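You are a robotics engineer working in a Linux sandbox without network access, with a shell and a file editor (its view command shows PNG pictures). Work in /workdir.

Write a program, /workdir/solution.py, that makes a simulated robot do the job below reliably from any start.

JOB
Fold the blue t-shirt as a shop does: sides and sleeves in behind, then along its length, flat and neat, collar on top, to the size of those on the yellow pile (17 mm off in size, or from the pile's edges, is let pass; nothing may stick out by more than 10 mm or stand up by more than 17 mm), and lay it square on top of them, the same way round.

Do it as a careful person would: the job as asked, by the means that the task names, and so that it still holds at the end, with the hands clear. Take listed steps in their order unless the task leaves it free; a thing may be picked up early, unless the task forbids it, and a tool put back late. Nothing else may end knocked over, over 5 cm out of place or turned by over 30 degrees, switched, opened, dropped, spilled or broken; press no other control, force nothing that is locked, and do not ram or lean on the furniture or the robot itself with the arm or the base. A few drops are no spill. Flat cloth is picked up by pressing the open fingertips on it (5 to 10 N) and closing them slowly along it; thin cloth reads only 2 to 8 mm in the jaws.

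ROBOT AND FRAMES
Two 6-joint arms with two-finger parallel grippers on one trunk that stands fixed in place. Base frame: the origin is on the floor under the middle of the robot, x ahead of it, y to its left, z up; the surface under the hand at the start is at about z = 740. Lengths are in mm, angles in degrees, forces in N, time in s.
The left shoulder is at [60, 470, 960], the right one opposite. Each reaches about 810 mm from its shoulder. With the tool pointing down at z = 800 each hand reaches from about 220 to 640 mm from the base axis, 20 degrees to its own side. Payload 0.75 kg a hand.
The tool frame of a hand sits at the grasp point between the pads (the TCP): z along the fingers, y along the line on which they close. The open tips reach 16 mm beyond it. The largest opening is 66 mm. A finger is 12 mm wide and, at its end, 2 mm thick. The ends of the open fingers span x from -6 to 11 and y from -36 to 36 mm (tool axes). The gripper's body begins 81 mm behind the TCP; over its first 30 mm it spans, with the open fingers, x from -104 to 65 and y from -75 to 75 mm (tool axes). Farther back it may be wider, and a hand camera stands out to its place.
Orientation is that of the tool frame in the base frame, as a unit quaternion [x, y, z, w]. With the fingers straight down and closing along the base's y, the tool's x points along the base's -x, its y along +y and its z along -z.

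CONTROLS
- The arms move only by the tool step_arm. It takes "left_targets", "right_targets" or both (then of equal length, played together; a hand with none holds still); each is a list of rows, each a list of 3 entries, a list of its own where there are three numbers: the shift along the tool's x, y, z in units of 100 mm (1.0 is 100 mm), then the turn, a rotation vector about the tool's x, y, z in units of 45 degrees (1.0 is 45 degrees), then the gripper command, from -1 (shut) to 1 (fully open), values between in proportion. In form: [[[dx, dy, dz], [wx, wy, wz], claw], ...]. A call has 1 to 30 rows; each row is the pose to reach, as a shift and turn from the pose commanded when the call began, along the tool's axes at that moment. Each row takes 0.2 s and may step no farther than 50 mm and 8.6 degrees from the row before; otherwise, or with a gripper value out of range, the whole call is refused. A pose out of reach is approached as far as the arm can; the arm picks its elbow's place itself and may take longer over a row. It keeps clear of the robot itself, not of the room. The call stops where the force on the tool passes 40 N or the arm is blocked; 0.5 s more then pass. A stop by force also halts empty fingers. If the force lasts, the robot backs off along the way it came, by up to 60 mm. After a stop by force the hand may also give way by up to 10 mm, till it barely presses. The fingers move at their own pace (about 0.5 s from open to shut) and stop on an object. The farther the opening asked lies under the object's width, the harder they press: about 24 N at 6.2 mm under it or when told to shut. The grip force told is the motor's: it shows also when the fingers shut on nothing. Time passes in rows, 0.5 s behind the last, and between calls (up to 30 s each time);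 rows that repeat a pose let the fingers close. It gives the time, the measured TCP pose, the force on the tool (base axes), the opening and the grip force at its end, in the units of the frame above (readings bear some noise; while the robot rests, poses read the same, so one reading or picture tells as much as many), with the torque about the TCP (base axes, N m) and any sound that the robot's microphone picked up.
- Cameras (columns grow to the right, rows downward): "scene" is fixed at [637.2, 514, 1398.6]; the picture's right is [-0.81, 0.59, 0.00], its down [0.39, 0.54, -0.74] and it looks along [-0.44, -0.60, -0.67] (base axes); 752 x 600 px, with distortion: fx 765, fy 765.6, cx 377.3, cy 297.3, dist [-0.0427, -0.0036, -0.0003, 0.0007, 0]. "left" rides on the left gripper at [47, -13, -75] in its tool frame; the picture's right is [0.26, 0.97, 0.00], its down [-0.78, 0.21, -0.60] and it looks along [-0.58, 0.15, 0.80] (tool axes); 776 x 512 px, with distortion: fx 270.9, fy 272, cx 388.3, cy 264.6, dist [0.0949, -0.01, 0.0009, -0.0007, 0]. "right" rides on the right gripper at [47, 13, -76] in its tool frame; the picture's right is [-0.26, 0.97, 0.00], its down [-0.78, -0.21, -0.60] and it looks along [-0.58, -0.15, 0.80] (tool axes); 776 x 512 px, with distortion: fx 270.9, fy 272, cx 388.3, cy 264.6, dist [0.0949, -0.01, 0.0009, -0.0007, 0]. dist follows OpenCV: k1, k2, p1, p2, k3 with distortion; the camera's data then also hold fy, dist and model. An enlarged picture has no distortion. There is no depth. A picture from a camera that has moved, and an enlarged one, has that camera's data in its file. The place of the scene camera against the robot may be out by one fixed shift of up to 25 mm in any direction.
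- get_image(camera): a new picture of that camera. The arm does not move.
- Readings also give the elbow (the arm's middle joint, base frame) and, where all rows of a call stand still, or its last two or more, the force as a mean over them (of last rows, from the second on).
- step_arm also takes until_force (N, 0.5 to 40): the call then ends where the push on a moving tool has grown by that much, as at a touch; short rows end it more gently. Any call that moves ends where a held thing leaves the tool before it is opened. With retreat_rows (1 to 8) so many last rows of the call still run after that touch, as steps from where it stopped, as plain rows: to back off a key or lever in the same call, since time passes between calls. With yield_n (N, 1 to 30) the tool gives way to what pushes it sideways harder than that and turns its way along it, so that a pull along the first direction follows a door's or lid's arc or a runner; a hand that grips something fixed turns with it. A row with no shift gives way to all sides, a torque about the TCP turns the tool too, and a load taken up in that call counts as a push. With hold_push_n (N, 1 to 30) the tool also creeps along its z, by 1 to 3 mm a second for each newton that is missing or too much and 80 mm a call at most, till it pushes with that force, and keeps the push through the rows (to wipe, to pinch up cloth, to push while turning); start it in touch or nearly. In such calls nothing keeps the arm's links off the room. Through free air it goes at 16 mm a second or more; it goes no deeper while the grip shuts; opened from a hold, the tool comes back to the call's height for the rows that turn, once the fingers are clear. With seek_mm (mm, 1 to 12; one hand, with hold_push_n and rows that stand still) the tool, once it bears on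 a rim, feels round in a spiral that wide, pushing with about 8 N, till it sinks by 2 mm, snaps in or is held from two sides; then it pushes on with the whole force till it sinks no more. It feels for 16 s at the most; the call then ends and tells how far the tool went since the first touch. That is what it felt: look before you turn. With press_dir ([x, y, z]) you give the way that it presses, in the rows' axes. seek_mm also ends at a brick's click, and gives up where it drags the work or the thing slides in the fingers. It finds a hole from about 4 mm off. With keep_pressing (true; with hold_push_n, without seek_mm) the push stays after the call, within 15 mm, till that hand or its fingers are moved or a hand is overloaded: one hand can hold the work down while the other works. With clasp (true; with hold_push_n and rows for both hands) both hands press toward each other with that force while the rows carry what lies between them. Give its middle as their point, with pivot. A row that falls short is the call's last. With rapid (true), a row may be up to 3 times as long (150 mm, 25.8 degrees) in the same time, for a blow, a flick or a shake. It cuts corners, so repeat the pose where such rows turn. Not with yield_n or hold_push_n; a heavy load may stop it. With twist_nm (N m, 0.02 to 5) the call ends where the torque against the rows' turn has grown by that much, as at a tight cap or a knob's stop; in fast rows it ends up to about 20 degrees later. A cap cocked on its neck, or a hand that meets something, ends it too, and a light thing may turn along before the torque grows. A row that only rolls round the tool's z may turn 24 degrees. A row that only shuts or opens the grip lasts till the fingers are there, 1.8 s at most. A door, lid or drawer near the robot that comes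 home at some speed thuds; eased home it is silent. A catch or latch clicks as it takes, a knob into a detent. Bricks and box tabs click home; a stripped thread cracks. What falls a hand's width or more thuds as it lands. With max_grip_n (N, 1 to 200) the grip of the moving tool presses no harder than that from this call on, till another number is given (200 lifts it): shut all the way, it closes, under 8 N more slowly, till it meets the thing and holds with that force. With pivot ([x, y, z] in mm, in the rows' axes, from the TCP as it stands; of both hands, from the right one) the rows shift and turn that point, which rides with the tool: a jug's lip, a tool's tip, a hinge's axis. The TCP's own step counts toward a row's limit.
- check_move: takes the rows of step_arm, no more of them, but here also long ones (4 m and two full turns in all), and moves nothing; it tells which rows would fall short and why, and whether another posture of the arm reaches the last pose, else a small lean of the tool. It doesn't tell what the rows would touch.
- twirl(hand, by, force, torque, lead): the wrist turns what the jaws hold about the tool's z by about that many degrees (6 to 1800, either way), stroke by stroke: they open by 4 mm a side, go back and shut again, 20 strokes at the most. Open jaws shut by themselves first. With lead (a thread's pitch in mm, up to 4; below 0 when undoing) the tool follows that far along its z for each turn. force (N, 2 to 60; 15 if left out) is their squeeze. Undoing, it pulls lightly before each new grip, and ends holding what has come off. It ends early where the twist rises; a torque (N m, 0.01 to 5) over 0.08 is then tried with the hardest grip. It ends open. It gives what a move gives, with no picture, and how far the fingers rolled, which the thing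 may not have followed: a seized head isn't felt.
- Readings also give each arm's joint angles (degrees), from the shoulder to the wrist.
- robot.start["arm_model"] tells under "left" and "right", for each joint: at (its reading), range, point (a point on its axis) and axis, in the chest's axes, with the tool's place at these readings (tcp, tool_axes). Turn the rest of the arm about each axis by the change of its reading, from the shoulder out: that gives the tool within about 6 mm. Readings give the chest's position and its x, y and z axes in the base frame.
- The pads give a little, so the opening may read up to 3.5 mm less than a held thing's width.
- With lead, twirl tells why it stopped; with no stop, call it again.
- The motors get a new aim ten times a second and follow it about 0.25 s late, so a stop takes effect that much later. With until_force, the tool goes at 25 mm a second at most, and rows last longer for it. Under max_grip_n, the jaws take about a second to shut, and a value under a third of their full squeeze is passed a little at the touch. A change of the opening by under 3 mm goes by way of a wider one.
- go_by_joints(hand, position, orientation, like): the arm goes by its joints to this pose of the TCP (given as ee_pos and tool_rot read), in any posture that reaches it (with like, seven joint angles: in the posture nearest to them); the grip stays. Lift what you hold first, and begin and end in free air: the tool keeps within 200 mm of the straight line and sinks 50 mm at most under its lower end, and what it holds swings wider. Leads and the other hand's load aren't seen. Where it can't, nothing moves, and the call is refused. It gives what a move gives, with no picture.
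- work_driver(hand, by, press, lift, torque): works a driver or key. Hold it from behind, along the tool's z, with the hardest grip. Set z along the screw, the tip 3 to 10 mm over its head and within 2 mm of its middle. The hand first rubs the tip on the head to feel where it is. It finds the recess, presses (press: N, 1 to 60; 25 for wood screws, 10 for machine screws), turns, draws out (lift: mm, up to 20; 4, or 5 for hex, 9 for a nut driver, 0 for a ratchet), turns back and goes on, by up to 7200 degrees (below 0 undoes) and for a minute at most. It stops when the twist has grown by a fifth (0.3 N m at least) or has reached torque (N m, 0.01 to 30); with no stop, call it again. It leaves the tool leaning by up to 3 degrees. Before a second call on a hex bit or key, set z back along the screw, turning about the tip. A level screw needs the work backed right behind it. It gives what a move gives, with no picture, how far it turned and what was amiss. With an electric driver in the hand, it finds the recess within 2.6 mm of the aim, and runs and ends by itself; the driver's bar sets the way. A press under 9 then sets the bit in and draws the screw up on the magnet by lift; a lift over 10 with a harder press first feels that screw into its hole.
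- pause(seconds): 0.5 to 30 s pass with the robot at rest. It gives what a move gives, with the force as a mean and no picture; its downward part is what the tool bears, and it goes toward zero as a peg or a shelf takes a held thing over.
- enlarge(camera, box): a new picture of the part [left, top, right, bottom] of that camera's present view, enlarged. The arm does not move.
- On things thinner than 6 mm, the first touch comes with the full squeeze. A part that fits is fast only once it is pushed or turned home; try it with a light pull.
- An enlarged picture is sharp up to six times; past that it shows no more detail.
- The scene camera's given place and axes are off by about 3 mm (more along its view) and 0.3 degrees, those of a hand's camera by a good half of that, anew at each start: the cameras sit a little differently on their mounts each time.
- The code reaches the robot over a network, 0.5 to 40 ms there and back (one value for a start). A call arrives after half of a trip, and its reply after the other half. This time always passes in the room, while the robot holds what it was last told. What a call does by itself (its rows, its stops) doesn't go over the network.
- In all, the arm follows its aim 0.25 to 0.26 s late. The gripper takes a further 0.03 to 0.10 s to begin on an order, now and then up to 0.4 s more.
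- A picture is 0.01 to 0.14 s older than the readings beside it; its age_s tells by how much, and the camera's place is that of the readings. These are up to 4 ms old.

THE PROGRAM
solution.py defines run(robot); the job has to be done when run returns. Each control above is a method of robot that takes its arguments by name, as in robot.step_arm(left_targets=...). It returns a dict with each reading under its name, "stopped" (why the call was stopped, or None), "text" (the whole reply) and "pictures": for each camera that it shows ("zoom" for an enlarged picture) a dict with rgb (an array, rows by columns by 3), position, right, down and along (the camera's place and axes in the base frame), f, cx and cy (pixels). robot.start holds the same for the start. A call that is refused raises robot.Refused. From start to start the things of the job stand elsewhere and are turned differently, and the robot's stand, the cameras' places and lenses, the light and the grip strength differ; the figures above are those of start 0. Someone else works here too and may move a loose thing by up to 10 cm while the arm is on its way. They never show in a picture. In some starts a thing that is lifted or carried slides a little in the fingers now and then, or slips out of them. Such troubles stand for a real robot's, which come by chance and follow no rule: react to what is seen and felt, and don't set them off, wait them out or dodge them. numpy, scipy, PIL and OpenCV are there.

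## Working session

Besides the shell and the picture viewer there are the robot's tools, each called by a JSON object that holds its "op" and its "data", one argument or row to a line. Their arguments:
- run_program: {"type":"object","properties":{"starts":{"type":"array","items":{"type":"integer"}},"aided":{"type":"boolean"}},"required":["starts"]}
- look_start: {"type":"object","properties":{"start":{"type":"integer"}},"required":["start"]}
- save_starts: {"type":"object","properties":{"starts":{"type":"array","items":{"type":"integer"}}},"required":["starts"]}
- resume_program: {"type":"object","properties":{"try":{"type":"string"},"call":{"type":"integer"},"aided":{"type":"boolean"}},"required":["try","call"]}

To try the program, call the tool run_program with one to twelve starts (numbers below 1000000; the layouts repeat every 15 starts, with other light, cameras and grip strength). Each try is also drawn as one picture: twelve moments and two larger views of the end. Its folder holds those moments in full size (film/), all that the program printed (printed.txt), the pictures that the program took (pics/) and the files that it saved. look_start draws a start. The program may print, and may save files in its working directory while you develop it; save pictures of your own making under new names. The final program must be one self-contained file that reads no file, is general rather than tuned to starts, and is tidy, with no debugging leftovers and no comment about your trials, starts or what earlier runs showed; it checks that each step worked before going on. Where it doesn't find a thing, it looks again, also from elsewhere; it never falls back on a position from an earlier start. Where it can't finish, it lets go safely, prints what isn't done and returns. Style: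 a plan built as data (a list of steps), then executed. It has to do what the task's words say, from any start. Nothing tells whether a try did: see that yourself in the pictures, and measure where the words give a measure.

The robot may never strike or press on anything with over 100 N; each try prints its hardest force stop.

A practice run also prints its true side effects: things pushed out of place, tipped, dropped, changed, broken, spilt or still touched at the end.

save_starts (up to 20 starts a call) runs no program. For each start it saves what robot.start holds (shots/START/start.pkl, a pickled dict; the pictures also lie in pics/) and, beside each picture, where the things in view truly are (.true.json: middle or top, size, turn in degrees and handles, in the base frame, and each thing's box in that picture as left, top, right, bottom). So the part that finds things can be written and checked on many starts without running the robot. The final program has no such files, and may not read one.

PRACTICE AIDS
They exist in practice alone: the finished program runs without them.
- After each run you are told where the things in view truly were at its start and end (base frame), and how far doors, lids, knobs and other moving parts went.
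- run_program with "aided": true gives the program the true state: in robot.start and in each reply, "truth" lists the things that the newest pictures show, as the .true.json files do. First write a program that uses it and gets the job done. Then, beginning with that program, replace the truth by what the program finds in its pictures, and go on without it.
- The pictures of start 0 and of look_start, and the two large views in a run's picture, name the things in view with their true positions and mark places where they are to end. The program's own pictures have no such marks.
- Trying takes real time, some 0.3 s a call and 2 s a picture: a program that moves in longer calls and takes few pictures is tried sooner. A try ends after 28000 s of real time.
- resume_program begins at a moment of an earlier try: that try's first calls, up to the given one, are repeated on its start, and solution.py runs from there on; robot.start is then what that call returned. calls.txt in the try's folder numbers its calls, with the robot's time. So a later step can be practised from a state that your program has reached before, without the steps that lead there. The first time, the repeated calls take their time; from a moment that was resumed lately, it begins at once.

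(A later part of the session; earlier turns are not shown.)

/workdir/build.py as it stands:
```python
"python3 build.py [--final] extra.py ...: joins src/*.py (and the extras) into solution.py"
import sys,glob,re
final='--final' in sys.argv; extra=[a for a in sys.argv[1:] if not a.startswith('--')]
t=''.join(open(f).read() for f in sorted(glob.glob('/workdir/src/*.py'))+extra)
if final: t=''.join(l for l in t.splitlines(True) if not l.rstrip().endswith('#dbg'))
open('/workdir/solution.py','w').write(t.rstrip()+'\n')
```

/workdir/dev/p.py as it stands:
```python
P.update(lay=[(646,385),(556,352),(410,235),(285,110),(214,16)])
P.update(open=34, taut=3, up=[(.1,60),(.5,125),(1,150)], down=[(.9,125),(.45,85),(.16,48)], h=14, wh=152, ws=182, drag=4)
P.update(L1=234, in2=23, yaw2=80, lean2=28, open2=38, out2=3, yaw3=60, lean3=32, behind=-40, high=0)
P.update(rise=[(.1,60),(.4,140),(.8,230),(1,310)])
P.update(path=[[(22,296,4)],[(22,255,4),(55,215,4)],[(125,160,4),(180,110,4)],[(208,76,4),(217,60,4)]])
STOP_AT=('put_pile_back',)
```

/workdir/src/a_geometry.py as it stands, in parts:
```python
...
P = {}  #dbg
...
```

```bash
cd /workdir && cat src/a_geometry.py src/b_arms.py
```

```text
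"""Fold the blue t-shirt and lay it on the yellow pile. Lengths in mm, angles in degrees."""
import itertools

import cv2
import numpy as np
from scipy import ndimage
from scipy.spatial.transform import Rotation, Slerp
import json, pickle, time  #dbg
LOG = open('log.txt', 'w')  #dbg
np.set_printoptions(precision=1, suppress=True, linewidth=200)  #dbg
def log(*a): print(__import__('re').sub(r'(\.\d)\d+', r'\1', ' '.join(map(str, a)).replace('np.float64', '')) if a[0] != '  look' else ' '.join(map(str, a)), file=LOG, flush=True)  #dbg

HANDS = ("left", "right")
OTHER = {"left": "right", "right": "left"}
SIDE = {"left": 1, "right": -1}
SHOULDER = {hand: np.array([60.0, 470.0 * SIDE[hand], 960.0]) for hand in HANDS}
MIRROR = {"left": np.array([-1, 1, 1, -1, 1, -1]), "right": np.ones(6)}
UPPER_ARM, FOREARM, HAND_LENGTH, ELBOW_KINK = 305.9, 300.0, 199.7, 11.3
FINGERS_DOWN = np.diag([-1.0, 1.0, -1.0])
OPEN, SHUT = 66.0, 0.0
GRIPPER_BODY = np.array([*itertools.product((-36, 36), (-76, 76), (-81, -111)),
                         *itertools.product((-104, 65), (-30, 30), (-81, -111))], float)
FINGERTIP, GRIP_DEPTH = 16.0, 12.0
PACKET = np.array([226.0, 186.0])
PILE_HEIGHT = 42.0
P = {}  #dbg
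TABLE, STAND_FACE, STAND_TOP = 740.0, 190.0, 835.0
UP = np.array([0.0, 0.0, 1.0])


class Setback(Exception):
    """A step did not give what the next one needs."""


class OutOfReach(Setback):
    """The arm could not follow its rows."""


# ---------------------------------------------------------------- geometry

def wrap(angle, period=360):
    return (angle + period / 2) % period - period / 2


def heading(angle):
    return np.array([np.cos(np.radians(angle)), np.sin(np.radians(angle))])


def angle_of(vector):
    return float(np.degrees(np.arctan2(vector[1], vector[0])))


def length(vector):
    return float(np.linalg.norm(vector))


def at(point, z):
    return np.array([point[0], point[1], z], float)


def about(axis, angle):
    """Rotation about the x (0), y (1) or z (2) axis."""
    c, s = heading(angle)
    i, j = (axis + 1) % 3, (axis + 2) % 3
    matrix = np.eye(3)
    matrix[i, i], matrix[i, j], matrix[j, i], matrix[j, j] = c, -s, s, c
    return matrix


def turn_between(first, second):
    return float(np.degrees(np.arccos(np.clip((np.trace(first.T @ second) - 1) / 2, -1, 1))))


def tool(yaw=0.0, lean=0.0, toward=None):
    """Fingers down and turned by yaw, then leaned so that the tips point to the bearing toward."""
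    toward = yaw if toward is None else toward
    return about(2, toward) @ about(1, -lean) @ about(2, yaw - toward) @ FINGERS_DOWN


def sideways(hand, ahead, yaw, lean, roll):
    """Fingers pointing in at a strip of cloth from the hand's own side; at a roll of 90 one lies under the other."""
    return tool(ahead - SIDE[hand] * yaw, lean) @ about(2, SIDE[hand] * roll)


def bearing(hand, point):
    return angle_of(np.asarray(point)[:2] - SHOULDER[hand][:2])


def links(q):
    """The frames of an arm's six links."""
    angles = (q[0], q[1] + ELBOW_KINK - 90, q[2] - ELBOW_KINK, q[3], q[4], q[5])
    return list(itertools.accumulate(map(about, (2, 1, 1, 0, 1, 0), angles), np.matmul))


def joint_axes(q):
    return np.array([frame[:, axis] for frame, axis in zip(links(q), (2, 1, 1, 0, 1, 0))])


def forward(hand, q):
    _, upper, fore, _, _, last = links(q)
    point = SHOULDER[hand] + UPPER_ARM * upper[:, 0] + FOREARM * fore[:, 0] + HAND_LENGTH * last[:, 0]
    return point, np.column_stack([-last[:, 2], last[:, 1], last[:, 0]])


def stretch(hand, point, axes):
    """Distance from the shoulder to the wrist."""
    return length(point - HAND_LENGTH * axes[:, 2] - SHOULDER[hand])


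def inverse(hand, point, axes, roll=0.0):
    """Joint angles for a tool pose, with the forearm's roll nearest to the given one."""
    wrist = point - HAND_LENGTH * axes[:, 2] - SHOULDER[hand]
    d = min(length(wrist), UPPER_ARM + FOREARM - 1)
    rise = angle_of((length(wrist[:2]), wrist[2]))
    rise += np.degrees(np.arccos((UPPER_ARM ** 2 + d ** 2 - FOREARM ** 2) / (2 * UPPER_ARM * d)))
    bend = np.degrees(np.arccos((d ** 2 - UPPER_ARM ** 2 - FOREARM ** 2) / (2 * UPPER_ARM * FOREARM)))
    fore = about(2, angle_of(wrist)) @ about(1, bend - rise)
    m = fore.T @ np.column_stack([axes[:, 2], axes[:, 1], -axes[:, 0]])
    q4, q5 = angle_of((-m[2, 0], m[1, 0])), angle_of((m[0, 0], length(m[1:, 0])))
    if abs(wrap(q4 - roll)) > 90:
        q4, q5 = wrap(q4 + 180), -q5
    rest = (about(0, q4) @ about(1, q5)).T @ m
    return np.array([angle_of(wrist), 90 - ELBOW_KINK - rise, bend + ELBOW_KINK, q4, q5, angle_of(rest[1:, 1])])


def roll_limit(q):
    """A nearly straight wrist tilts sideways only by spinning the forearm; this much of that is allowed."""
    bent, sideways = np.abs(q[4] * heading(q[3]))
    return 3 * bent + 6 * max(0.0, sideways - 15)


def with_roll(hand, point, q, roll):
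    """Joint angles near q with the given roll of the forearm: the tool stays on the point and tilts a little."""
    excess = wrap(q[3] - roll)
    q = np.r_[q[:3], roll, q[4] * heading(excess)[0], wrap(q[5] + excess)]
    for _ in range(5 if excess else 0):
        q[:3] = inverse(hand, point, forward(hand, q)[1])[:3]
    return q


def easy_inverse(hand, point, axes):
    q = inverse(hand, point, axes)
    return with_roll(hand, point, q, np.clip(q[3], -roll_limit(q), roll_limit(q)))


def joint_path(hand, start, poses):
    """Joint angles along tool poses; the wrist turns over only where it cannot keep its usual posture."""
    path = [start] + [easy_inverse(hand, *pose) for pose in poses]
    if np.abs(np.diff(path, axis=0)[:, 3:]).max() < 45:
        return path
    path = [start]
    for point, axes in poses:
        last = path[-1]
        q = inverse(hand, point, axes, last[3])
        roll = last[3] + wrap(q[3] - last[3]) * q[4] ** 2 / (q[4] ** 2 + 8 ** 2)
        q = with_roll(hand, point, q, np.clip(roll, -165, 165))
        path.append(np.r_[q[:5], np.clip(last[5] + wrap(q[5] - last[5]), -165, 165)])
    return path


def reaches(hand, point, axes, limit=570.0):
    body = point + GRIPPER_BODY @ axes.T
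    if not 170 < stretch(hand, point, axes) < limit or np.any((body[:, 0] < STAND_FACE) & (body[:, 2] < STAND_TOP)):
        return False
    q = inverse(hand, point, axes)
    return -98 < q[1] < 69 and abs(q[3]) < min(80, roll_limit(q) + 1) and -98 < q[4] < 119 and abs(q[5]) < 165


def leaned(hand, point, axes, least=0, limit=570.0):
    """The given tool axes, leaned away from the shoulder, and swivelled if need be, no more than it takes to reach."""
    frame = about(2, bearing(hand, point))
    for swivel, lean in itertools.product((0, 12, -12, 24, -24, 36, -36), range(least, 100, 2)):
        tilted = frame @ about(1, -lean) @ frame.T @ about(2, swivel) @ axes
        if reaches(hand, point, tilted, min(596, limit + max(0, lean - 40) * 0.6)):
            return tilted
    raise Setback(f"the {hand} hand does not reach {np.round(point)}")


def pinch_axes(hand, tips, closing=None, slack=0.7, least=0):
    """Tool axes that put both fingertips level on a spot, closing as nearly as may be along the given bearing."""
    natural = bearing(hand, tips)
    wanted = natural if closing is None else natural + wrap(closing - 90 - natural, 180)
    choices = sorted(itertools.product(range(-90, 91, 5), range(least, 53, 4)), key=lambda c: abs(c[0]) + slack * c[1])
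    for limit in (560, 585):
        for swivel, lean in choices:
            axes = tool(wanted + swivel, lean)
            point = tips - FINGERTIP * axes[:, 2]
            if reaches(hand, point - 8 * UP, axes, limit) and reaches(hand, point + 70 * UP, axes, limit + 10):
                return axes
    raise Setback(f"the {hand} hand cannot pinch at {np.round(tips)}")


# ---------------------------------------------------------------- motion

class Arms:
    """Both arms, moved in true poses: the joints' zero errors are taken out of aims and readings."""

    ROW_TIME, ROW_SHIFT, ROW_TURN = 0.2, 46.0, 7.8

    def __init__(self, robot):
        self.robot = robot
        self.reading = robot.start
        self.zero = {hand: np.zeros(6) for hand in HANDS}
        self.sent = {hand: self.read_joints(hand) for hand in HANDS}
        self.jaws = {hand: OPEN for hand in HANDS}
        self.truth = None; self.t0 = time.time()  #dbg

    def read_joints(self, hand):
        return np.delete(self.reading[hand + "_joint angles"], 2) * MIRROR[hand]

    def read_pose(self, hand):
        axes = Rotation.from_quat(self.reading[hand + "_tool_rot"]).as_matrix()
        return np.array(self.reading[hand + "_ee_pos"], float), axes

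    def pose(self, hand):
        return forward(hand, self.read_joints(hand) + self.zero[hand])

    def place(self, hand):
        return self.pose(hand)[0]

    def aim(self, hand):
        return forward(hand, self.sent[hand] + self.zero[hand])

    def lift_force(self, hand):
        return self.reading[hand + "_ft_force"][2]

    def holds(self, hand):
        return self.jaws[hand] == SHUT and self.reading[hand + "_width"] > 0.7

    def command(self, control, **arguments):
        try:
            self.reading = control(**arguments)
        except self.robot.Refused as refusal:
            raise Setback(f"the robot refused a move: {refusal}") from refusal

    def go_by_joints(self, hand, q):
        point, axes = forward(hand, q)
        self.command(
            self.robot.go_by_joints, hand=hand, position=point.tolist(), orientation=Rotation.from_matrix(axes).as_quat().tolist(),
            like=np.insert(q * MIRROR[hand], 2, 0).tolist())
        self.sent[hand] = q

    def take_aim(self, hand):
        """Make the robot's commanded pose a known one: the place where the hand stands."""
        self.sent[hand] = inverse(hand, *self.read_pose(hand), self.read_joints(hand)[3])
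        try:
            self.go_by_joints(hand, self.sent[hand])
        except Setback:
            pass
            log('take_aim refused', hand)  #dbg

    def play(self, tracks):
        """Send rows of (true joint angles, opening) for one hand or both."""
        for first in range(0, len(next(iter(tracks.values()))), 30):
            chunk = {hand: track[first:first + 30] for hand, track in tracks.items()}
            targets = {}
            for hand, track in chunk.items():
                origin, frame = forward(hand, self.sent[hand])
                targets[hand + "_targets"] = rows = []
                for q, jaws in track:
                    point, axes = forward(hand, q - self.zero[hand])
                    turn = Rotation.from_matrix(frame.T @ axes).as_rotvec(degrees=True)
                    rows.append([(frame.T @ (point - origin) / 100).tolist(), (turn / 45).tolist(),
                                 float(np.clip(2 * jaws / OPEN - 1, -1, 1))])
            self.command(self.robot.step_arm, **targets)
            for hand, track in chunk.items():
                self.sent[hand], self.jaws[hand] = track[-1][0] - self.zero[hand], track[-1][1]
                log('  t=%.1f r=%.0f #%d' % (self.reading['time'], time.time() - self.t0, self.robot._n), hand[0], self.aim(hand)[0].round(), 'err', self.place(hand) - self.aim(hand)[0], 'rot %.0f' % turn_between(self.pose(hand)[1], self.aim(hand)[1]), 'w', self.reading[hand + '_width'], 'F', self.reading[hand + '_ft_force'], 'q', track[-1][0].round())  #dbg
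            stopped = self.reading["stopped"]
            if stopped or "out of reach" in self.reading["text"]:
                log('STOP', stopped, [l for l in self.reading['text'].splitlines() if 'row' in l])  #dbg
                for hand in chunk:
                    self.take_aim(hand)
                raise Setback("a move was stopped") if stopped else OutOfReach("a move fell short")

    def follow(self, paths, speed, jaws=None, rest=0, ease=True):
        """Run along finely sampled joint paths together, at about the given speed."""
        costs = []
        for hand, path in paths.items():
            poses = [forward(hand, q - self.zero[hand]) for q in path]
            costs.append([max(length(b[0] - a[0]) / min(self.ROW_SHIFT, speed * self.ROW_TIME),
                              turn_between(a[1], b[1]) / self.ROW_TURN, np.abs(v - u).max() / 16, 1e-4)
                          for a, b, u, v in zip(poses, poses[1:], path, path[1:])])
        along = np.r_[0, np.cumsum(np.max(costs, axis=0))]
        ramp = 3.0 if ease and along[-1] > 2 else 1.0
        for count in itertools.count(1):
            pace = np.minimum(1, np.minimum(np.arange(1, count + 1), np.arange(count, 0, -1)) / ramp)
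            if pace.sum() >= along[-1]:
                break
        marks = np.cumsum(pace) / pace.sum()
        tracks = {}
        for hand, path in paths.items():
            start = self.jaws[hand]
            end = start if jaws is None else jaws[hand] if isinstance(jaws, dict) else jaws
            track = [(np.array([np.interp(mark * along[-1], along, joint) for joint in np.transpose(path)]),
                      start + (end - start) * mark) for mark in marks]
            tracks[hand] = track[:-1] + [(track[-1][0], end)] * (1 + rest)
        self.play(tracks)

    def swing(self, goals, speed=240, **how):
        """Go to {hand: (point, axes)} with all joints turning evenly."""
        for hand, goal in goals.items():
            if abs(self.read_joints(hand)[3]) > 90 or abs(self.read_joints(hand)[3] - self.sent[hand][3]) > 60:
                self.go_by_joints(hand, easy_inverse(hand, *goal) - self.zero[hand])
        for last_try in (False, True):
            try:
                return self.follow({hand: np.linspace(self.sent[hand] + self.zero[hand], easy_inverse(hand, *goal), 40)
                                    for hand, goal in goals.items()}, speed, **how)
            except OutOfReach:
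                if last_try:
                    raise
                for hand, goal in goals.items():
                    self.go_by_joints(hand, easy_inverse(hand, *goal) - self.zero[hand])

    def trace(self, stations, speed=180, **how):
        """Go in straight lines through a list of {hand: (point, axes)}."""
        paths = {}
        for hand in stations[0]:
            stops, poses = [self.aim(hand)] + [station[hand] for station in stations], []
            for (p0, a0), (p1, a1) in zip(stops, stops[1:]):
                parts = np.linspace(0, 1, 21)[1:]
                poses += zip(p0 + np.outer(parts, p1 - p0), Slerp([0, 1], Rotation.from_matrix([a0, a1]))(parts).as_matrix())
            paths[hand] = joint_path(hand, self.sent[hand] + self.zero[hand], poses)
        self.follow(paths, speed, **how)

    def shifted(self, shifts):
        return {hand: (self.aim(hand)[0] + shift, self.aim(hand)[1]) for hand, shift in shifts.items()}

    def trued(self, goals):
        """Aims that make up for the joints' present lag and sag."""
        return {hand: (point + self.aim(hand)[0] - self.place(hand), axes) for hand, (point, axes) in goals.items()}

    def shift(self, shifts, speed=150, **how):
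        self.trace([self.shifted(shifts)], speed, **how)

    def settle(self, points, rounds=1):
        """Make up for the joints' friction and sag."""
        for _ in range(rounds):
            misses = {hand: point - self.place(hand) for hand, point in points.items()}
            if max(map(length, misses.values())) > 3:
                self.shift(misses)

    def look(self, hand):
        reply = self.robot.get_image(camera=hand)
        for t in reply.get('truth') or []:  #dbg
            if t['name'].startswith('blue'): self.truth = t; log('  truth', {k: t[k] for k in ('own_corners', 'neck', 'lies_open', 'top_z')})  #dbg
        log('  look', hand, self.robot._n, json.dumps([self.read_joints(hand).tolist(), self.zero[hand].round(2).tolist()]))  #dbg
        return View(hand, reply["pictures"][hand], self.read_joints(hand), self.zero[hand])

def peek(arms, tag):  #dbg
    R = arms.robot.get_image(camera='scene').get('truth') or []  #dbg
    log('peek', tag, [fingertips(arms, h).round() for h in HANDS], *[[t.get(k) for k in ('own_corners', 'neck', 'top_z')] for t in R if t['name'].startswith('blue')], [(t['centre'][:2], t['yaw']) for t in R if 'yellow' in t['name'] and t['centre'][2] > 760])  #dbg
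```

```bash
cd /workdir && cat src/c_vision.py; cat dev/resume.py; cat dev/fin.sh; cat dev/last.sh; cat dev/v1.py
```

```text
# ---------------------------------------------------------------- seeing

class View:
    """A hand camera's picture with the camera's true pose."""

    def __init__(self, hand, picture, joints, zero):
        self.hand, self.joints, self.rgb = hand, joints, picture["rgb"]
        self.lens = np.array([[picture["f"], 0, picture["cx"]], [0, picture["fy"], picture["cy"]], [0, 0, 1]])
        self.dist = np.array(picture["dist"], float)
        point, axes = forward(hand, joints)
        self.mount = (axes.T @ (picture["position"] - point),
                      axes.T @ np.column_stack([picture["right"], picture["down"], picture["along"]]))
        self.locate(zero)
        self.red, self.green, self.blue = np.log(cv2.GaussianBlur(np.float32(self.rgb), (0, 0), 1) + 6).transpose(2, 0, 1)

    def locate(self, zero):
        point, axes = forward(self.hand, self.joints + zero)
        self.position, self.axes = point + axes @ self.mount[0], axes @ self.mount[1]

    def sight(self, pixels):
        """Pixels as (x, y, 1) in the camera's axes."""
        flat = cv2.undistortPointsIter(np.reshape(pixels, (-1, 1, 2)).astype(float), self.lens, self.dist,
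                                       None, None, (3, 30, 1e-7)).reshape(-1, 2)
        return np.column_stack([flat, np.ones(len(flat))])

    def rays(self, pixels):
        rays = self.sight(pixels) @ self.axes.T
        return rays / np.linalg.norm(rays, axis=1, keepdims=True)

    def unhidden(self, x, y):
        """Whether the open fingers leave this line of sight free."""
        x = x * SIDE[self.hand]
        one = (y > -0.37 - 0.06 * x) & (x < -0.28) & (x < -0.396 - 0.58 * y)
        two = (x > 0.265 + 0.22 * y) & (y > -0.3375 + 0.45 * x)
        return ~(one | two)

    def project(self, points):
        """Columns and rows of points, and whether the picture shows them."""
        local = (points - self.position) @ self.axes
        depth = np.maximum(local[..., 2], 1e-3)
        x, y = np.clip(local[..., 0] / depth, -3, 3), np.clip(local[..., 1] / depth, -3, 3)
        k1, k2, p1, p2, _ = self.dist
        r2 = x * x + y * y
        gain = 1 + k1 * r2 + k2 * r2 * r2
        column = (x * gain + 2 * p1 * x * y + p2 * (r2 + 2 * x * x)) * self.lens[0, 0] + self.lens[0, 2]
        row = (y * gain + p1 * (r2 + 2 * y * y) + 2 * p2 * x * y) * self.lens[1, 1] + self.lens[1, 2]
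        rows, columns = self.rgb.shape[:2]
        inside = (column > 1) & (column < columns - 2) & (row > 1) & (row < rows - 2) & (r2 < 3.5)
        return column, row, inside & self.unhidden(x, y)

    def sample(self, layer, points):
        column, row, shown = self.project(points)
        return ndimage.map_coordinates(np.float32(layer), [row, column], order=1), shown

    def cloth(self):
        return grown(self.blue - self.red > 0.55, self.blue - self.red > 0.25)

    def yellow(self):
        return (np.minimum(self.red, self.green) - self.blue > 0.6) & (self.red - self.green < 0.45)

    def orange(self):
        return (self.red - self.blue > 0.6) & (self.red - self.green > 0.2)

    def straight_edges(self):
        """For each straight edge of the room, the normal of its plane through the camera, scaled by its length."""
        grey = np.log(cv2.GaussianBlur(np.float32(self.rgb).mean(2), (0, 0), 1) / 12 + 1) * 80
        finder = cv2.createLineSegmentDetector(cv2.LSD_REFINE_STD, 0.8, 0.6, 1.0)
        found = finder.detect(np.uint8(np.clip(grey, 0, 255)))[0]
        if found is None:
            return np.zeros((0, 3))
        ends = found.reshape(-1, 2, 2)
        first, last = self.sight(ends[:, 0]), self.sight(ends[:, 1])
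        keep = (np.linalg.norm(ends[:, 0] - ends[:, 1], axis=1) > 25) & self.unhidden(*((first + last) / 2).T[:2])
        first, last = (p / np.linalg.norm(p, axis=1, keepdims=True) for p in (first, last))
        return np.cross(first, last)[keep]


def grown(seed, within, least=30):
    labels, count = ndimage.label(within)
    good = np.bincount(labels[seed & within], minlength=count + 1) > least
    return good[labels]


def joint_zeros(views):
    """The joints' zero errors that make the room's edges level, upright and square to the robot."""
    edges = [view.straight_edges() for view in views]
    size = np.linalg.norm(np.vstack(edges), axis=1)

    def slants(zero):
        normals, levers = [], []
        for view, found in zip(views, edges):
            view.locate(zero)
            normals.append(found @ view.axes.T)
            levers.append(np.cross(joint_axes(view.joints + zero)[None], normals[-1][:, None]))
        return np.vstack(normals) / size[:, None], np.radians(np.vstack(levers)) / size[:, None, None]

    normals, levers = slants(np.zeros(6))
    wrists = np.array(list(itertools.product(np.arange(-9, 9.1, 1.5), repeat=3)))
    slant = np.abs(normals + np.einsum("gj,njk->gnk", wrists, levers[:, 3:])).min(2)
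    zero = np.r_[0, 0, 0, wrists[(np.exp(-(slant / 0.02) ** 2) @ size).argmax()]]
    prior = np.diag(1 / np.array([0.5, 0.5, 0.5, 3, 3, 3]) ** 2)
    for _ in range(12):
        normals, levers = slants(zero)
        each, axis = np.arange(len(size)), np.abs(normals).argmin(1)
        slant, lever = normals[each, axis], levers[each, :, axis]
        weight = np.exp(-(slant / 0.015) ** 2) / (0.008 ** 2 + (0.002 / size) ** 2)
        zero = zero - np.linalg.solve((lever.T * weight) @ lever + prior, (lever.T * weight) @ slant + prior @ zero)
    slants(zero)
    return zero


CELL = 2.0
GRID = np.stack(np.meshgrid(np.arange(170, 760, CELL), np.arange(-640, 580, CELL), indexing="ij"), -1)


def from_above(views, layer, z):
    """A layer of the pictures as a map of the level z; near and steep views count most. Unseen cells are NaN."""
    points = np.dstack([GRID, np.full(GRID.shape[:2], z)])
    total, weights = np.zeros(GRID.shape[:2]), np.zeros(GRID.shape[:2])
    for view in views:
        value, shown = view.sample(layer(view), points)
        distance = np.linalg.norm(points - view.position, axis=-1)
        weight = shown * ((view.position[2] - z) / distance) ** 8 / distance ** 2
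        total, weights = total + weight * value, weights + weight
    return total / np.where(weights > 0, weights, np.nan)


def largest(mask, least=400):
    labels, _ = ndimage.label(ndimage.binary_opening(mask, iterations=1))
    sizes = np.bincount(labels.ravel(), minlength=2)[1:]
    return ndimage.binary_fill_holes(labels == 1 + sizes.argmax()) if sizes.max() >= least else None


def shirt_map(views, z=TABLE + 6):
    mask = largest(from_above(views, View.cloth, z) > 0.5)
    if mask is None:
        raise Setback("the blue shirt is not in sight")
    return mask


class Outline:
    """A patch on the table in its own axes: along (away from the robot) and across (to the left)."""

    def __init__(self, mask, ahead=None):
        self.points = GRID[mask]
        self.turn_to(wrap(cv2.minAreaRect(np.float32(self.points))[2], 90) if ahead is None else ahead)

    def turn_to(self, ahead):
        self.ahead, self.axes = ahead, np.array([heading(ahead), heading(ahead + 90)])
        self.local = self.points @ self.axes.T
        low, high = self.local.min(0) - CELL / 2, self.local.max(0) + CELL / 2
        self.near, self.size, self.centre = low[0], high - low, (low + high) / 2 @ self.axes

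    def point(self, along, across):
        """In the base frame; along counts from the near end."""
        return np.array([self.near + along, across]) @ self.axes

    def edges(self, first, last):
        """Rows of (along, left edge, right edge)."""
        rows = [(along, self.local[np.abs(self.local[:, 0] - self.near - along) < 2.5, 1])
                for along in np.arange(first, last + 1, 4.0)]
        rows = [(along, row.max(), row.min()) for along, row in rows if len(row)]
        if not rows:
            raise Setback("the shirt is shorter than it should be")
        return np.array(rows)

    def edge(self, hand, first, last):
        return float(np.median(self.edges(first, last)[:, 1 + HANDS.index(hand)]))

    def middle(self, first, last):
        return (self.edge("left", first, last) + self.edge("right", first, last)) / 2

    def width(self, first, last):
        return self.edge("left", first, last) - self.edge("right", first, last)

    def ends(self, across):
        """Where a lengthwise line enters and leaves the outline."""
        along = self.local[np.abs(self.local[:, 1] - across) < 3, 0] - self.near
        if not len(along):
            raise Setback("the shirt is narrower than it should be")
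        return along.min(), along.max()

    def collar(self, near):
        """Across, the middle of the two points of the collar, between which the far end dips."""
        across = np.arange(self.local[:, 1].min() + 4, self.local[:, 1].max() - 4, CELL)
        far = ndimage.gaussian_filter1d([float(self.ends(each)[1]) for each in across], 1.5)
        score = sum(weight * np.interp(across + side * offset, across, far)
                    for side in (-1, 1) for offset, weight in ((0, -0.25), (22, -0.25), (48, 1), (68, -0.5)))
        return across[np.where(np.abs(across - near) < 55, score, -np.inf).argmax()]

    def straighten(self, near, far):
        """Turn the axes to the line through the middles of two stretches."""
        for _ in range(2):
            self.turn_to(self.ahead + angle_of((np.mean(far) - np.mean(near), self.middle(*far) - self.middle(*near))))
        return self.ahead


def pile_outline(views):
    mask = largest(from_above(views, View.yellow, TABLE + 0.72 * PILE_HEIGHT) > 0.5, 3000)
    if mask is None:
        raise Setback("the yellow pile is not in sight")
    return Outline(mask)


def outermost(points, direction, depth=6):
    """The tip of an outline in a direction."""
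    reach = points @ direction
    middle = points[reach > reach.max() - depth].mean(0)
    return middle + (reach.max() - middle @ direction) * direction


def right_bound(views, start):
    """The y at which the bare table ends, going right from start."""
    warmth = from_above(views, lambda view: view.red - view.blue, TABLE + 15)
    bright = from_above(views, lambda view: view.green, TABLE + 15)
    table = np.nanmedian(warmth[bright > np.nanpercentile(bright, 70)])
    things = ndimage.binary_opening(warmth > table + 0.33, iterations=2) & (GRID[..., 0] > 250) & (GRID[..., 0] < 610)
    ys = np.r_[GRID[0, 0, 1], GRID[0, things.sum(0) > 4, 1]]
    return ys[ys < start].max()


def table_edges(views, pile):
    """The x of the table's near edge and the y of its left edge: where the brightness steps most."""
    bright = np.nan_to_num(from_above(views, lambda view: view.green, TABLE))
    xs, ys = GRID[:, 0, 0], GRID[0, :, 1]
    rise = np.median(ndimage.gaussian_filter1d(bright, 2, 0, order=1)[:, np.abs(ys + 50) < 250], axis=1)
    fall = np.median(ndimage.gaussian_filter1d(bright, 2, 1, order=1)[np.abs(xs - 450) < 190], axis=0)
    beyond = ys > min(pile.points[:, 1].max() + 6, ys[-2])
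    return xs[rise[xs < 320].argmax()], ys[beyond][fall[beyond].argmin()]


def print_area(views, mask):
    """Square millimetres of the shirt that are not blue: its front bears a print by the hem."""
    inside = ndimage.binary_erosion(cv2.fillConvexPoly(np.zeros(mask.shape, np.uint8),
                                                       cv2.convexHull(cv2.findNonZero(np.uint8(mask))), 1), iterations=2)
    orange = from_above(views, View.orange, TABLE + 6) > 0.5
    return (inside & orange & ndimage.binary_dilation(mask, iterations=12)).sum() * CELL ** 2


def hanging_cloth(views, holder):
    """Points under the holding hand that are cloth in all the views."""
    across, down = np.arange(-130, 131, 4.0), np.arange(-600, -100, 4.0)
    points = holder + np.stack(np.meshgrid(across, across, down, indexing="ij"), -1).reshape(-1, 3)
    points = points[points[:, 2] > TABLE + 40]
    for view in views:
        value, shown = view.sample(view.cloth(), points)
        points = points[shown & (value > 0.5)]
    if len(points) < 30:
        raise Setback("no cloth is seen hanging from the hand")
    return points


def lowest(points):
    bottom = np.sort(points[:, 2])[3]
    return at(np.median(points[points[:, 2] < bottom + 13], axis=0), bottom)

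"python3 dev/resume.py RUN CALL(state number) [STEP] [python lines...] : builds solution.py that goes on from that state"
import sys,base64,subprocess,pickle
run,n=sys.argv[1:3]; raw=open(f'/workdir/runs/{run}/state_{n}.pkl','rb').read()
step=sys.argv[3] if len(sys.argv)>3 and sys.argv[3]!='-' else pickle.loads(raw)[2]
open('/workdir/dev/_r.py','w').write(f'''
import base64
STATE=pickle.loads(base64.b64decode({base64.b64encode(raw)!r}))
def RESUME(job,actions):
    vars(job).update(STATE[0]); vars(job.arms).update(STATE[1]); job.setbacks=0
    d=job.pile or dict(centre=np.array([400,335.])); job.pile=Outline.__new__(Outline); vars(job.pile).update(d)
    return [a.__name__ for a in actions].index({step!r})
_run=run
def run(robot):
    robot.start=STATE[1]['reading']; _run(robot)
'''+'\n'.join(open(a).read() if a.endswith('.py') else a for a in sys.argv[4:])+'\n')
subprocess.run(['python3','/workdir/build.py','/workdir/dev/_r.py']); tm=pickle.loads(raw)[1]['reading']['time']; print('resume',run,'call',[l.split()[0] for l in open(f'/workdir/runs/{run}/calls.txt') if l.split()[0].isdigit() and abs(float(l.split()[1])-tm)<.11],step)
#!/bin/bash
# fin.sh STEP scene-idx : log + scene pictures, final top view and side view
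cd /workdir; date; R=$(ls runs | tail -1); dev/last.sh $1 | grep -v truth | cut -c1-220
python3 - <<F
import sys; sys.path.insert(0,'/workdir/dev')
from lib import *
run='/workdir/runs/$R'; fs=sorted(glob.glob(run+'/pics/*scene.png')); V=views_of(run)
def crop(im):
    l=np.log(im+6.); m=ndimage.binary_opening(l[...,2]-l[...,0]>.55,iterations=2); r,c=np.nonzero(m)
    if len(r)<50: return cv2.resize(im,(420,335))
    r0=int(np.clip(np.median(r)-170,0,im.shape[0]-335)); c0=int(np.clip(np.median(c)-210,0,im.shape[1]-420)); return im[r0:r0+335,c0:c0+420]
ims=[crop(load(fs[i])['rgb']) for i in $2 if -len(fs)<=i<len(fs)]
ims.append(mosaic(V[-2:],795,s=1,size=(335,420),x1=int(GRID[shirt_map(V[-2:],795)][:,0].mean()+167)))
im=V[-3].rgb[::-1,::-1]; l=np.log(im+6.); r,c=np.nonzero(ndimage.binary_opening(l[...,2]-l[...,0]>.55,iterations=2))
if len(r)>50:
    r0=int(np.clip(np.median(r)-80,0,512-168)); c0=int(np.clip((c.min()+c.max())/2-115,0,776-230)); ims.append(cv2.resize(im[r0:r0+183,c0:c0+230],(420,335),interpolation=cv2.INTER_CUBIC))
sheet([np.uint8(255*(i/255.)**.7) for i in ims],3)
F
#!/bin/bash
# last.sh STEP scene-idx hand-idx [z]
cd /workdir; rm -f view/a.png; R=${R:-$(ls runs | tail -1)}; echo $R
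dev/sl.sh $R $1 | grep -v "^left_\|^right_\|joints allow\|^chest" | sed 's/\. *\]/]/g; s/\.,/,/g; s/  */ /g; s/(\[/[/g; s/\])/]/g; s/, /,/g'
[ -n "$2" ] && python3 dev/sc.py $R "$2" "$3" $4
def scoop(arms, hand, edge, axes, depth, opening):
    def pose(inward, z):
        lower = FINGERTIP * axes[:, 2] - np.sign(axes[2, 1]) * (opening / 2 + 2) * axes[:, 1]
        return at(edge + inward * heading(angle_of(axes[:, 2])), z) - lower, axes
    arms.swing({hand: pose(-18, TABLE + 110)}, jaws=opening)
    arms.trace([{hand: pose(-14, TABLE + 24)}], 120)
    sag = arms.aim(hand)[0] - arms.place(hand)
    arms.trace([{hand: (pose(-12, TABLE + 6)[0] + sag, axes)}], 60)
    for _ in range(7):
        if arms.lift_force(hand) >= 8: break
        arms.shift({hand: -3 * UP})
    touch = arms.place(hand)[2]
    arms.trace([{hand: (at(pose(inward, 0)[0], touch + 3 + rise) + sag, axes)} for inward, rise in ((-12, 3), (-6, 0))], 60)
    arms.shift({hand: (depth + 6) * at(heading(angle_of(axes[:, 2])), 0)}, 50)
    log('scoop', arms.place(hand) - pose(0, TABLE)[0], arms.place(hand)[2] - touch, arms.lift_force(hand)); peek(arms, 'scooped')
    shut(arms, [hand]); log('width', arms.reading[hand + '_width'])

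def fold_length(job):
    arms = job.arms
    strip = Outline((np.abs(GRID[..., 0] - 422) < 215) & (np.abs(GRID[..., 1] - 4) < 93), 0)
    grip = strip.size[0] - P['L1']
    line, half = strip.middle(grip - 20, grip + 20), strip.width(grip - 20, grip + 20) / 2 - P['in2']
    pinch(arms, {hand: (at(strip.point(grip, line + SIDE[hand] * half), TABLE), sideways(hand, strip.ahead, P['yaw2'], P['lean2'], 0), P['open2']) for hand in HANDS})
    log('widths', [arms.reading[h + '_width'] for h in HANDS])
    check_hold(arms)
    def station(on, height):
        return {hand: carrying(hand, at(strip.point(grip + on, line + SIDE[hand] * (half + P['out2'])), TABLE + height), sideways(hand, strip.ahead, P['yaw3'], P['lean3'], 0)) for hand in HANDS}
    for k, part in enumerate(P['roll']):
        arms.trace([arms.trued(station(*s)) if k else station(*s) for s in part], 110); peek(arms, 'roll%d' % k)
    check_hold(arms)
    let_go(arms, HANDS, 40)

def drag(job):
    arms, pile = job.arms, job.pile
    packet = Outline(shirt_map(overlook(arms, job.line), TABLE + 20))
    log('packet', packet.centre, packet.ahead, packet.size, 'widths', [round(packet.width(a, a + 10)) for a in range(20, 200, 40)], 'middles', [round(packet.middle(a, a + 10)) for a in range(20, 200, 40)]); peek(arms, 'packet')
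    arms.swing({'right': (np.array([packet.centre[0] - 20, packet.centre[1] - 230, 810]), tool(75, 55))}); arms.look('right'); arms.swing({'right': rest_pose('right')})
    mid = packet.size[0] / 2
    edge = packet.point(mid, packet.edge('left', mid - 10, mid + 10))
    scoop(arms, 'left', edge, sideways('left', packet.ahead, 90, P['lean4'], P['roll4']), P['d4'], OPEN)
    check_hold(arms, ['left'])
    start = arms.place('left')
    goal = pile.centre + (0, 4) + (start[:2] - packet.centre) @ packet.axes.T @ pile.axes
    def station(part, z, lean):
        return {'left': (at(start[:2] + part * (goal - start[:2]), TABLE + z), sideways('left', packet.ahead + part * (pile.ahead - packet.ahead), 90, lean, P['roll4']))}
    for k, part in enumerate(P['drag2']):
        arms.trace([arms.trued(station(*s)) for s in part], 80); peek(arms, 'drag%d' % k)
    let_go(arms, ['left'], 50)
    arms.swing({'right': (np.array([pile.centre[0] - 60, pile.centre[1] - 240, 850]), tool(70, 62))}); arms.look('right'); arms.swing({'right': rest_pose('right')})
    done = Outline(shirt_map(view_pile(arms, pile.centre), TABLE + PILE_HEIGHT + 14), pile.ahead)
    log('done', done.centre - pile.centre, done.size); peek(arms, 'done')
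P.update(L1=248, yaw3=76, lean3=32, roll=[[(30,60),(85,125),(150,165)],[(150,168)],[(100,160),(40,130)],[(-10,85),(-50,40)],[(-72,18)]])
P.update(lean4=40, roll4=-90, d4=12, drag2=[[(0,60,45),(.06,105,52),(.3,115,55)],[(.65,105,58)],[(.92,85,60),(1,66,60)]])
PLAN[:] = [('x', f) for f in (fold_length, drag)]
```

```bash
cd /workdir && cat > dev/p2.py <<'E'
P.update(L1=243, behind=92, high=162, yaw3=62, rise=[(.2,60),(.55,120),(.97,160)], path=[[(-70,163,-130),(-25,163,-50)],[(20,163,4),(75,158,4)],[(130,140,4),(180,108,4)],[(208,76,4),(217,60,4)]])
E
python3 dev/resume.py 090_start7 64 lay_on_pile dev/p.py dev/p2.py; cat runs/090_start7/log.txt | grep -v "^  t=\|^  look" | cut -c1-250 | tail -30; grep "^  t=" runs/090_start7/log.txt | tail -8 | cut -c1-200
```

```text
resume 090_start7 call ['164', '165', '166'] lay_on_pile
peek flat [array([ 296.,  166., 1157.]), array([ 297., -168., 1152.])] [[[203.0, -115.0, 755.0], [231.0, 17.0, 751.0], [547.0, 109.0, 741.0], [551.0, -101.0, 758.0]], [618.0, 55.0, 742.0], 776.0] [([399.0, 338.0], -90.0)]
flat 193.0 [432. 286.] collar 44.0 0.0 left [96, 93, 99, 104, 108, 114, 122, 130] right [-116, -116, -116, -118, -118, -135, -150, -102]
tuck {'right': array([588., -48., 740.]), 'left': array([220., -48., 740.])} 9.3
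pinch miss {'left': array([ 0.4,  1.1, -0.1]), 'right': array([ 4.9,  1.2, 10.8])}
widths [2.9, 3.2]
peek up [array([212.,  90., 872.]), array([586.,  91., 870.])] [[[194.0, 79.0, 813.0], [218.0, 63.0, 744.0], [547.0, 109.0, 741.0], [534.0, 33.0, 747.0]], [619.0, 112.0, 803.0], 886.0] [([399.0, 338.0], -90.0)]
===== draw_pile_near call 47 t 261.1
  truth {'own_corners': [[206.0, -4.0, 742.0], [219.0, 54.0, 748.0], [550.0, 107.0, 741.0], [528.0, -3.0, 741.0]], 'neck': [626.0, 41.0, 742.0], 'lies_open': 0.4, 'top_z': 769.0}
  truth {'own_corners': [[206.0, -4.0, 742.0], [219.0, 54.0, 748.0], [550.0, 107.0, 741.0], [528.0, -3.0, 741.0]], 'neck': [626.0, 41.0, 742.0], 'lies_open': 0.4, 'top_z': 769.0}
pile [396. 334.] 0.0 [218. 182.]
peek pile [array([ 337.,  382., 1120.]), array([ 334., -300., 1080.])] [[[206.0, -4.0, 742.0], [219.0, 54.0, 748.0], [550.0, 107.0, 741.0], [528.0, -3.0, 741.0]], [626.0, 41.0, 742.0], 769.0] [([399.0, 338.0], -90.0)]
pushed left [ 0.  -0.5 -0.9] [393.1 341.4 747. ] [396.  336.7]
  truth {'own_corners': [[206.0, -4.0, 742.0], [219.0, 54.0, 748.0], [550.0, 107.0, 741.0], [528.0, -3.0, 741.0]], 'neck': [626.0, 41.0, 742.0], 'lies_open': 0.4, 'top_z': 769.0}
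  truth {'own_corners': [[206.0, -4.0, 742.0], [219.0, 54.0, 748.0], [550.0, 107.0, 741.0], [528.0, -3.0, 741.0]], 'neck': [626.0, 41.0, 742.0], 'lies_open': 0.4, 'top_z': 769.0}
pile [396. 243.] 0.0 [218. 184.]
peek pile [array([ 328.,  379., 1118.]), array([ 333., -301., 1080.])] [[[206.0, -4.0, 742.0], [219.0, 54.0, 748.0], [550.0, 107.0, 741.0], [528.0, -3.0, 741.0]], [626.0, 41.0, 742.0], 769.0] [([400.0, 246.0], -90.0)]
===== lay_on_pile call 64 t 286.3
  truth {'own_corners': [[206.0, -4.0, 742.0], [219.0, 54.0, 748.0], [550.0, 107.0, 741.0], [528.0, -3.0, 741.0]], 'neck': [626.0, 41.0, 742.0], 'lies_open': 0.4, 'top_z': 769.0}
  truth {'own_corners': [[206.0, -4.0, 742.0], [219.0, 54.0, 748.0], [550.0, 107.0, 741.0], [528.0, -3.0, 741.0]], 'neck': [626.0, 41.0, 742.0], 'lies_open': 0.4, 'top_z': 769.0}
  truth {'own_corners': [[206.0, -4.0, 742.0], [219.0, 54.0, 748.0], [550.0, 107.0, 741.0], [528.0, -3.0, 741.0]], 'neck': [626.0, 41.0, 742.0], 'lies_open': 0.4, 'top_z': 769.0}
  truth {'own_corners': [[206.0, -4.0, 742.0], [219.0, 54.0, 748.0], [550.0, 107.0, 741.0], [528.0, -3.0, 741.0]], 'neck': [626.0, 41.0, 742.0], 'lies_open': 0.4, 'top_z': 769.0}
peek flat [array([ 294.,  160., 1158.]), array([ 297., -176., 1156.])] [[[206.0, -4.0, 742.0], [219.0, 54.0, 748.0], [550.0, 107.0, 741.0], [528.0, -3.0, 741.0]], [626.0, 41.0, 742.0], 769.0] [([400.0, 246.0], -90.0)]
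flat 199.0 [436. 192.] collar 34.0 0.0 left [86, 92, 98, 102, 104, 108, 114, 120] right [-70, -70, -68, -68, -65, -62, -64, -66]
pinch miss {'left': array([-0.7,  1.6,  3.9]), 'right': array([-0.8, -0.6,  9.4])}
widths [2.7, 6.5]
peek hung [array([ 471.,   84., 1024.]), array([ 480.,  -40., 1033.])] [[[439.0, -95.0, 845.0], [435.0, 123.0, 846.0], [453.0, 91.0, 825.0], [471.0, -34.0, 839.0]], [476.0, 6.0, 818.0], 1045.0] [([400.0, 246.0], -90.0)]
peek 0 [array([ 491.,  307., 1041.]), array([ 493.,  184., 1028.])] [[[454.0, 168.0, 828.0], [454.0, 357.0, 864.0], [475.0, 327.0, 840.0], [512.0, 192.0, 843.0]], [498.0, 237.0, 830.0], 1055.0] [([400.0, 246.0], -90.0)]
STOP None ["right hand out of reach, approached as far as the arm can: row 7 (row 7: the arm can't take that pose from this posture; short by 7.0 mm and 4.0 degrees)"]
SETBACK a move fell short
peek setback [array([468., 311., 970.]), array([478., 184., 959.])] [[[444.0, 150.0, 774.0], [443.0, 355.0, 792.0], [467.0, 323.0, 782.0], [495.0, 181.0, 783.0]], [469.0, 233.0, 784.0], 984.0] [([400.0, 246.0], -90.0)]
  t=304.1 r=293 #76 l [396.  84. 760.] err [ 0.1  2.  -1.4] rot 0 w 2.7 F [-2.9, 2.3, 7.5] q [-43.  38. 101. -41.  23.  69.]
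  t=304.1 r=293 #76 r [404. -50. 761.] err [ 0.2 -0.8  2.5] rot 1 w 6.5 F [-2.5, -3.2, 7.0] q [ 44.  42.  90.  36.  30. -68.]
  t=308.0 r=312 #77 l [ 469.   92. 1060.] err [ -2.8  -1.4 -22. ] rot 3 w 2.6 F [-1.6, 0.1, -3.1] q [-40.  19.  70. -10.  61.  20.]
  t=308.0 r=312 #77 r [ 477.  -48. 1060.] err [ -0.9   0.8 -13. ] rot 2 w 2.9 F [-6.8, -6.0, -4.2] q [ 42.  28.  55.  12.  67. -24.]
  t=312.4 r=330 #79 l [ 487.  319. 1068.] err [  0.1  -4.1 -13.2] rot 2 w 2.6 F [5.6, -2.2, 0.6] q [ -9.   4.  90. -26.  67.  57.]
  t=312.4 r=330 #79 r [ 482.  171. 1049.] err [  3.4  -0.7 -20.1] rot 3 w 2.9 F [-4.0, -9.0, 1.1] q [ 56.  52.  48. -14. -10.  11.]
  t=314.3 r=338 #81 l [451. 321. 978.] err [14.6 -3.2  9.4] rot 2 w 2.6 F [4.8, -1.8, 0.9] q [-10.   1. 111. -32.  51.  67.]
  t=314.3 r=338 #81 r [445. 174. 980.] err [25.  -2.3 -5.8] rot 12 w 2.9 F [3.8, 10.0, -2.3] q [59. 52. 44.  1. 20. -2.]
```

{"op": "resume_program", "data": {
  "try": "090_start7",
  "call": 166,
  "aided": true
}}

```text
start 7: the program ran to its end; ended at 334 s after 34 calls; force stops 0; side effects: tee pile was pushed out of place; picture: runs/091_start7/film.png
truly, at the start (base frame, mm): blue t-shirt middle [423.0, 50.0, 768.0], its own corners (two of the hem, then the upper outer ends) [[493.0, 16.0, 742.0], [396.0, 16.0, 741.0], [459.0, 129.0, 741.0], [460.0, 83.0, 777.0]], the middle of its top edge [447.0, 87.0, 769.0], 22% lying open; folded yellow t-shirt middle [399.0, 338.0, 771.0], turned -90.0 degrees; folded yellow t-shirt middle [409.0, 341.0, 750.0], turned -93.0 degrees; red tape gun middle [539.0, -306.0, 769.0], turned 10.0 degrees
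truly, at the end (base frame, mm): blue t-shirt middle [391.0, 244.0, 794.0], its own corners (two of the hem, then the upper outer ends) [[437.0, 129.0, 763.0], [439.0, 298.0, 784.0], [483.0, 323.0, 782.0], [462.0, 190.0, 786.0]], the middle of its top edge [518.0, 252.0, 781.0], 34% lying open; folded yellow t-shirt middle [399.0, 246.0, 771.0], turned -90.0 degrees; brown carton left wall middle [345.0, -455.0, 749.0], turned to 2.0 degrees (shut 90.0, open 0.0); brown carton left bottom flap middle [255.0, -455.0, 749.0], turned to 0.0 degrees (shut 90.0, open 0.0); brown carton left top flap middle [435.0, -455.0, 749.0], turned to 0.0 degrees (shut 90.0, open 0.0); folded yellow t-shirt middle [409.0, 247.0, 750.0], turned -93.0 degrees; red tape gun middle [539.0, -306.0, 769.0], turned 10.0 degrees; brown carton middle [345.0, -490.0, 742.0], turned -90.0 degrees; brown carton front bottom flap middle [251.0, -490.0, 742.0], turned to 0.0 degrees (shut 90.0, open 0.0); brown carton front top flap middle [439.0, -490.0, 742.0], turned to 0.0 degrees (shut 90.0, open 0.0)
truly, parts that move: brown carton left top flap turns from 90 (shut) to 0 (open) degrees: 0 at the start, 0 to 0 on the way, 0 at the end; brown carton left wall turns from 90 (shut) to 0 (open) degrees: 2 at the start, 2 to 2 on the way, 2 at the end; brown carton front top flap turns from 90 (shut) to 0 (open) degrees: 0 at the start, 0 to 0 on the way, 0 at the end; brown carton left bottom flap turns from 90 (shut) to 0 (open) degrees: 0 at the start, 0 to 0 on the way, 0 at the end; brown carton front bottom flap turns from 90 (shut) to 0 (open) degrees: 0 at the start, 0 to 0 on the way, 0 at the end; light switch rocker turns from -7 (shut) to 7 (open) degrees: 7 at the start, 7 to 7 on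 the way, 7 at the end
```

```bash
cd /workdir && dev/fin.sh lay_on_pile "[1,2,3,4,5,6,7]"
```

```text
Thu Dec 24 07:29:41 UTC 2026
091_start7
===== lay_on_pile call 1 t 286.3
peek flat [[ 295,159,1155],[ 298,-177,1157]] [[[206,-4,742],[219,54,748],[550,107,741],[528,-3,741]],[626,41,742],769] [[400,246],-90)]
flat 199 [436. 192] collar 34 0 left [86,92,98,102,104,108,115,120] right [-70,-70,-68,-68,-66,-62,-65,-66]
pinch miss {left: [-2.5,-0.3,3.7],right: [-0.6,-0.4,9.5]}
widths [3.2,3.1]
peek hung [[602,92,899],[613,-33,897]] [[[535,-12,742],[539,89,760],[557,102,741],[569,-4,751]],[672,62,742],915] [[400,246],-90)]
peek 0 [[539,253,898],[538,128,899]] [[[519,108,741],[528,222,745],[585,252,741],[551,113,741]],[662,166,743],914] [[400,246],-90)]
peek 1 [[437,314,901],[436,183,881]] [[[523,153,751],[520,287,776],[523,320,741],[520,193,751]],[599,267,742],916] [[400,246],-90)]
peek 2 [[330,310,851],[332,181,853]] [[[451,135,769],[455,294,784],[505,322,777],[490,190,785]],[533,254,765],867] [[399,247],-90)]
peek 3 [[296,310,801],[295,185,807]] [[[436,129,765],[439,298,785],[483,323,782],[462,190,785]],[517,252,781],819] [[399,247],-90)]
done [ 1. -10] [240. 228] widths [176,198,208,208,214]
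peek done [[ 328,285,1118],[ 332,-298,1075]] [[[437,129,763],[439,298,784],[483,323,782],[462,190,786]],[518,252,781],824] [[399,246],-90)]
===== put_pile_back call 35 t 333.9
```

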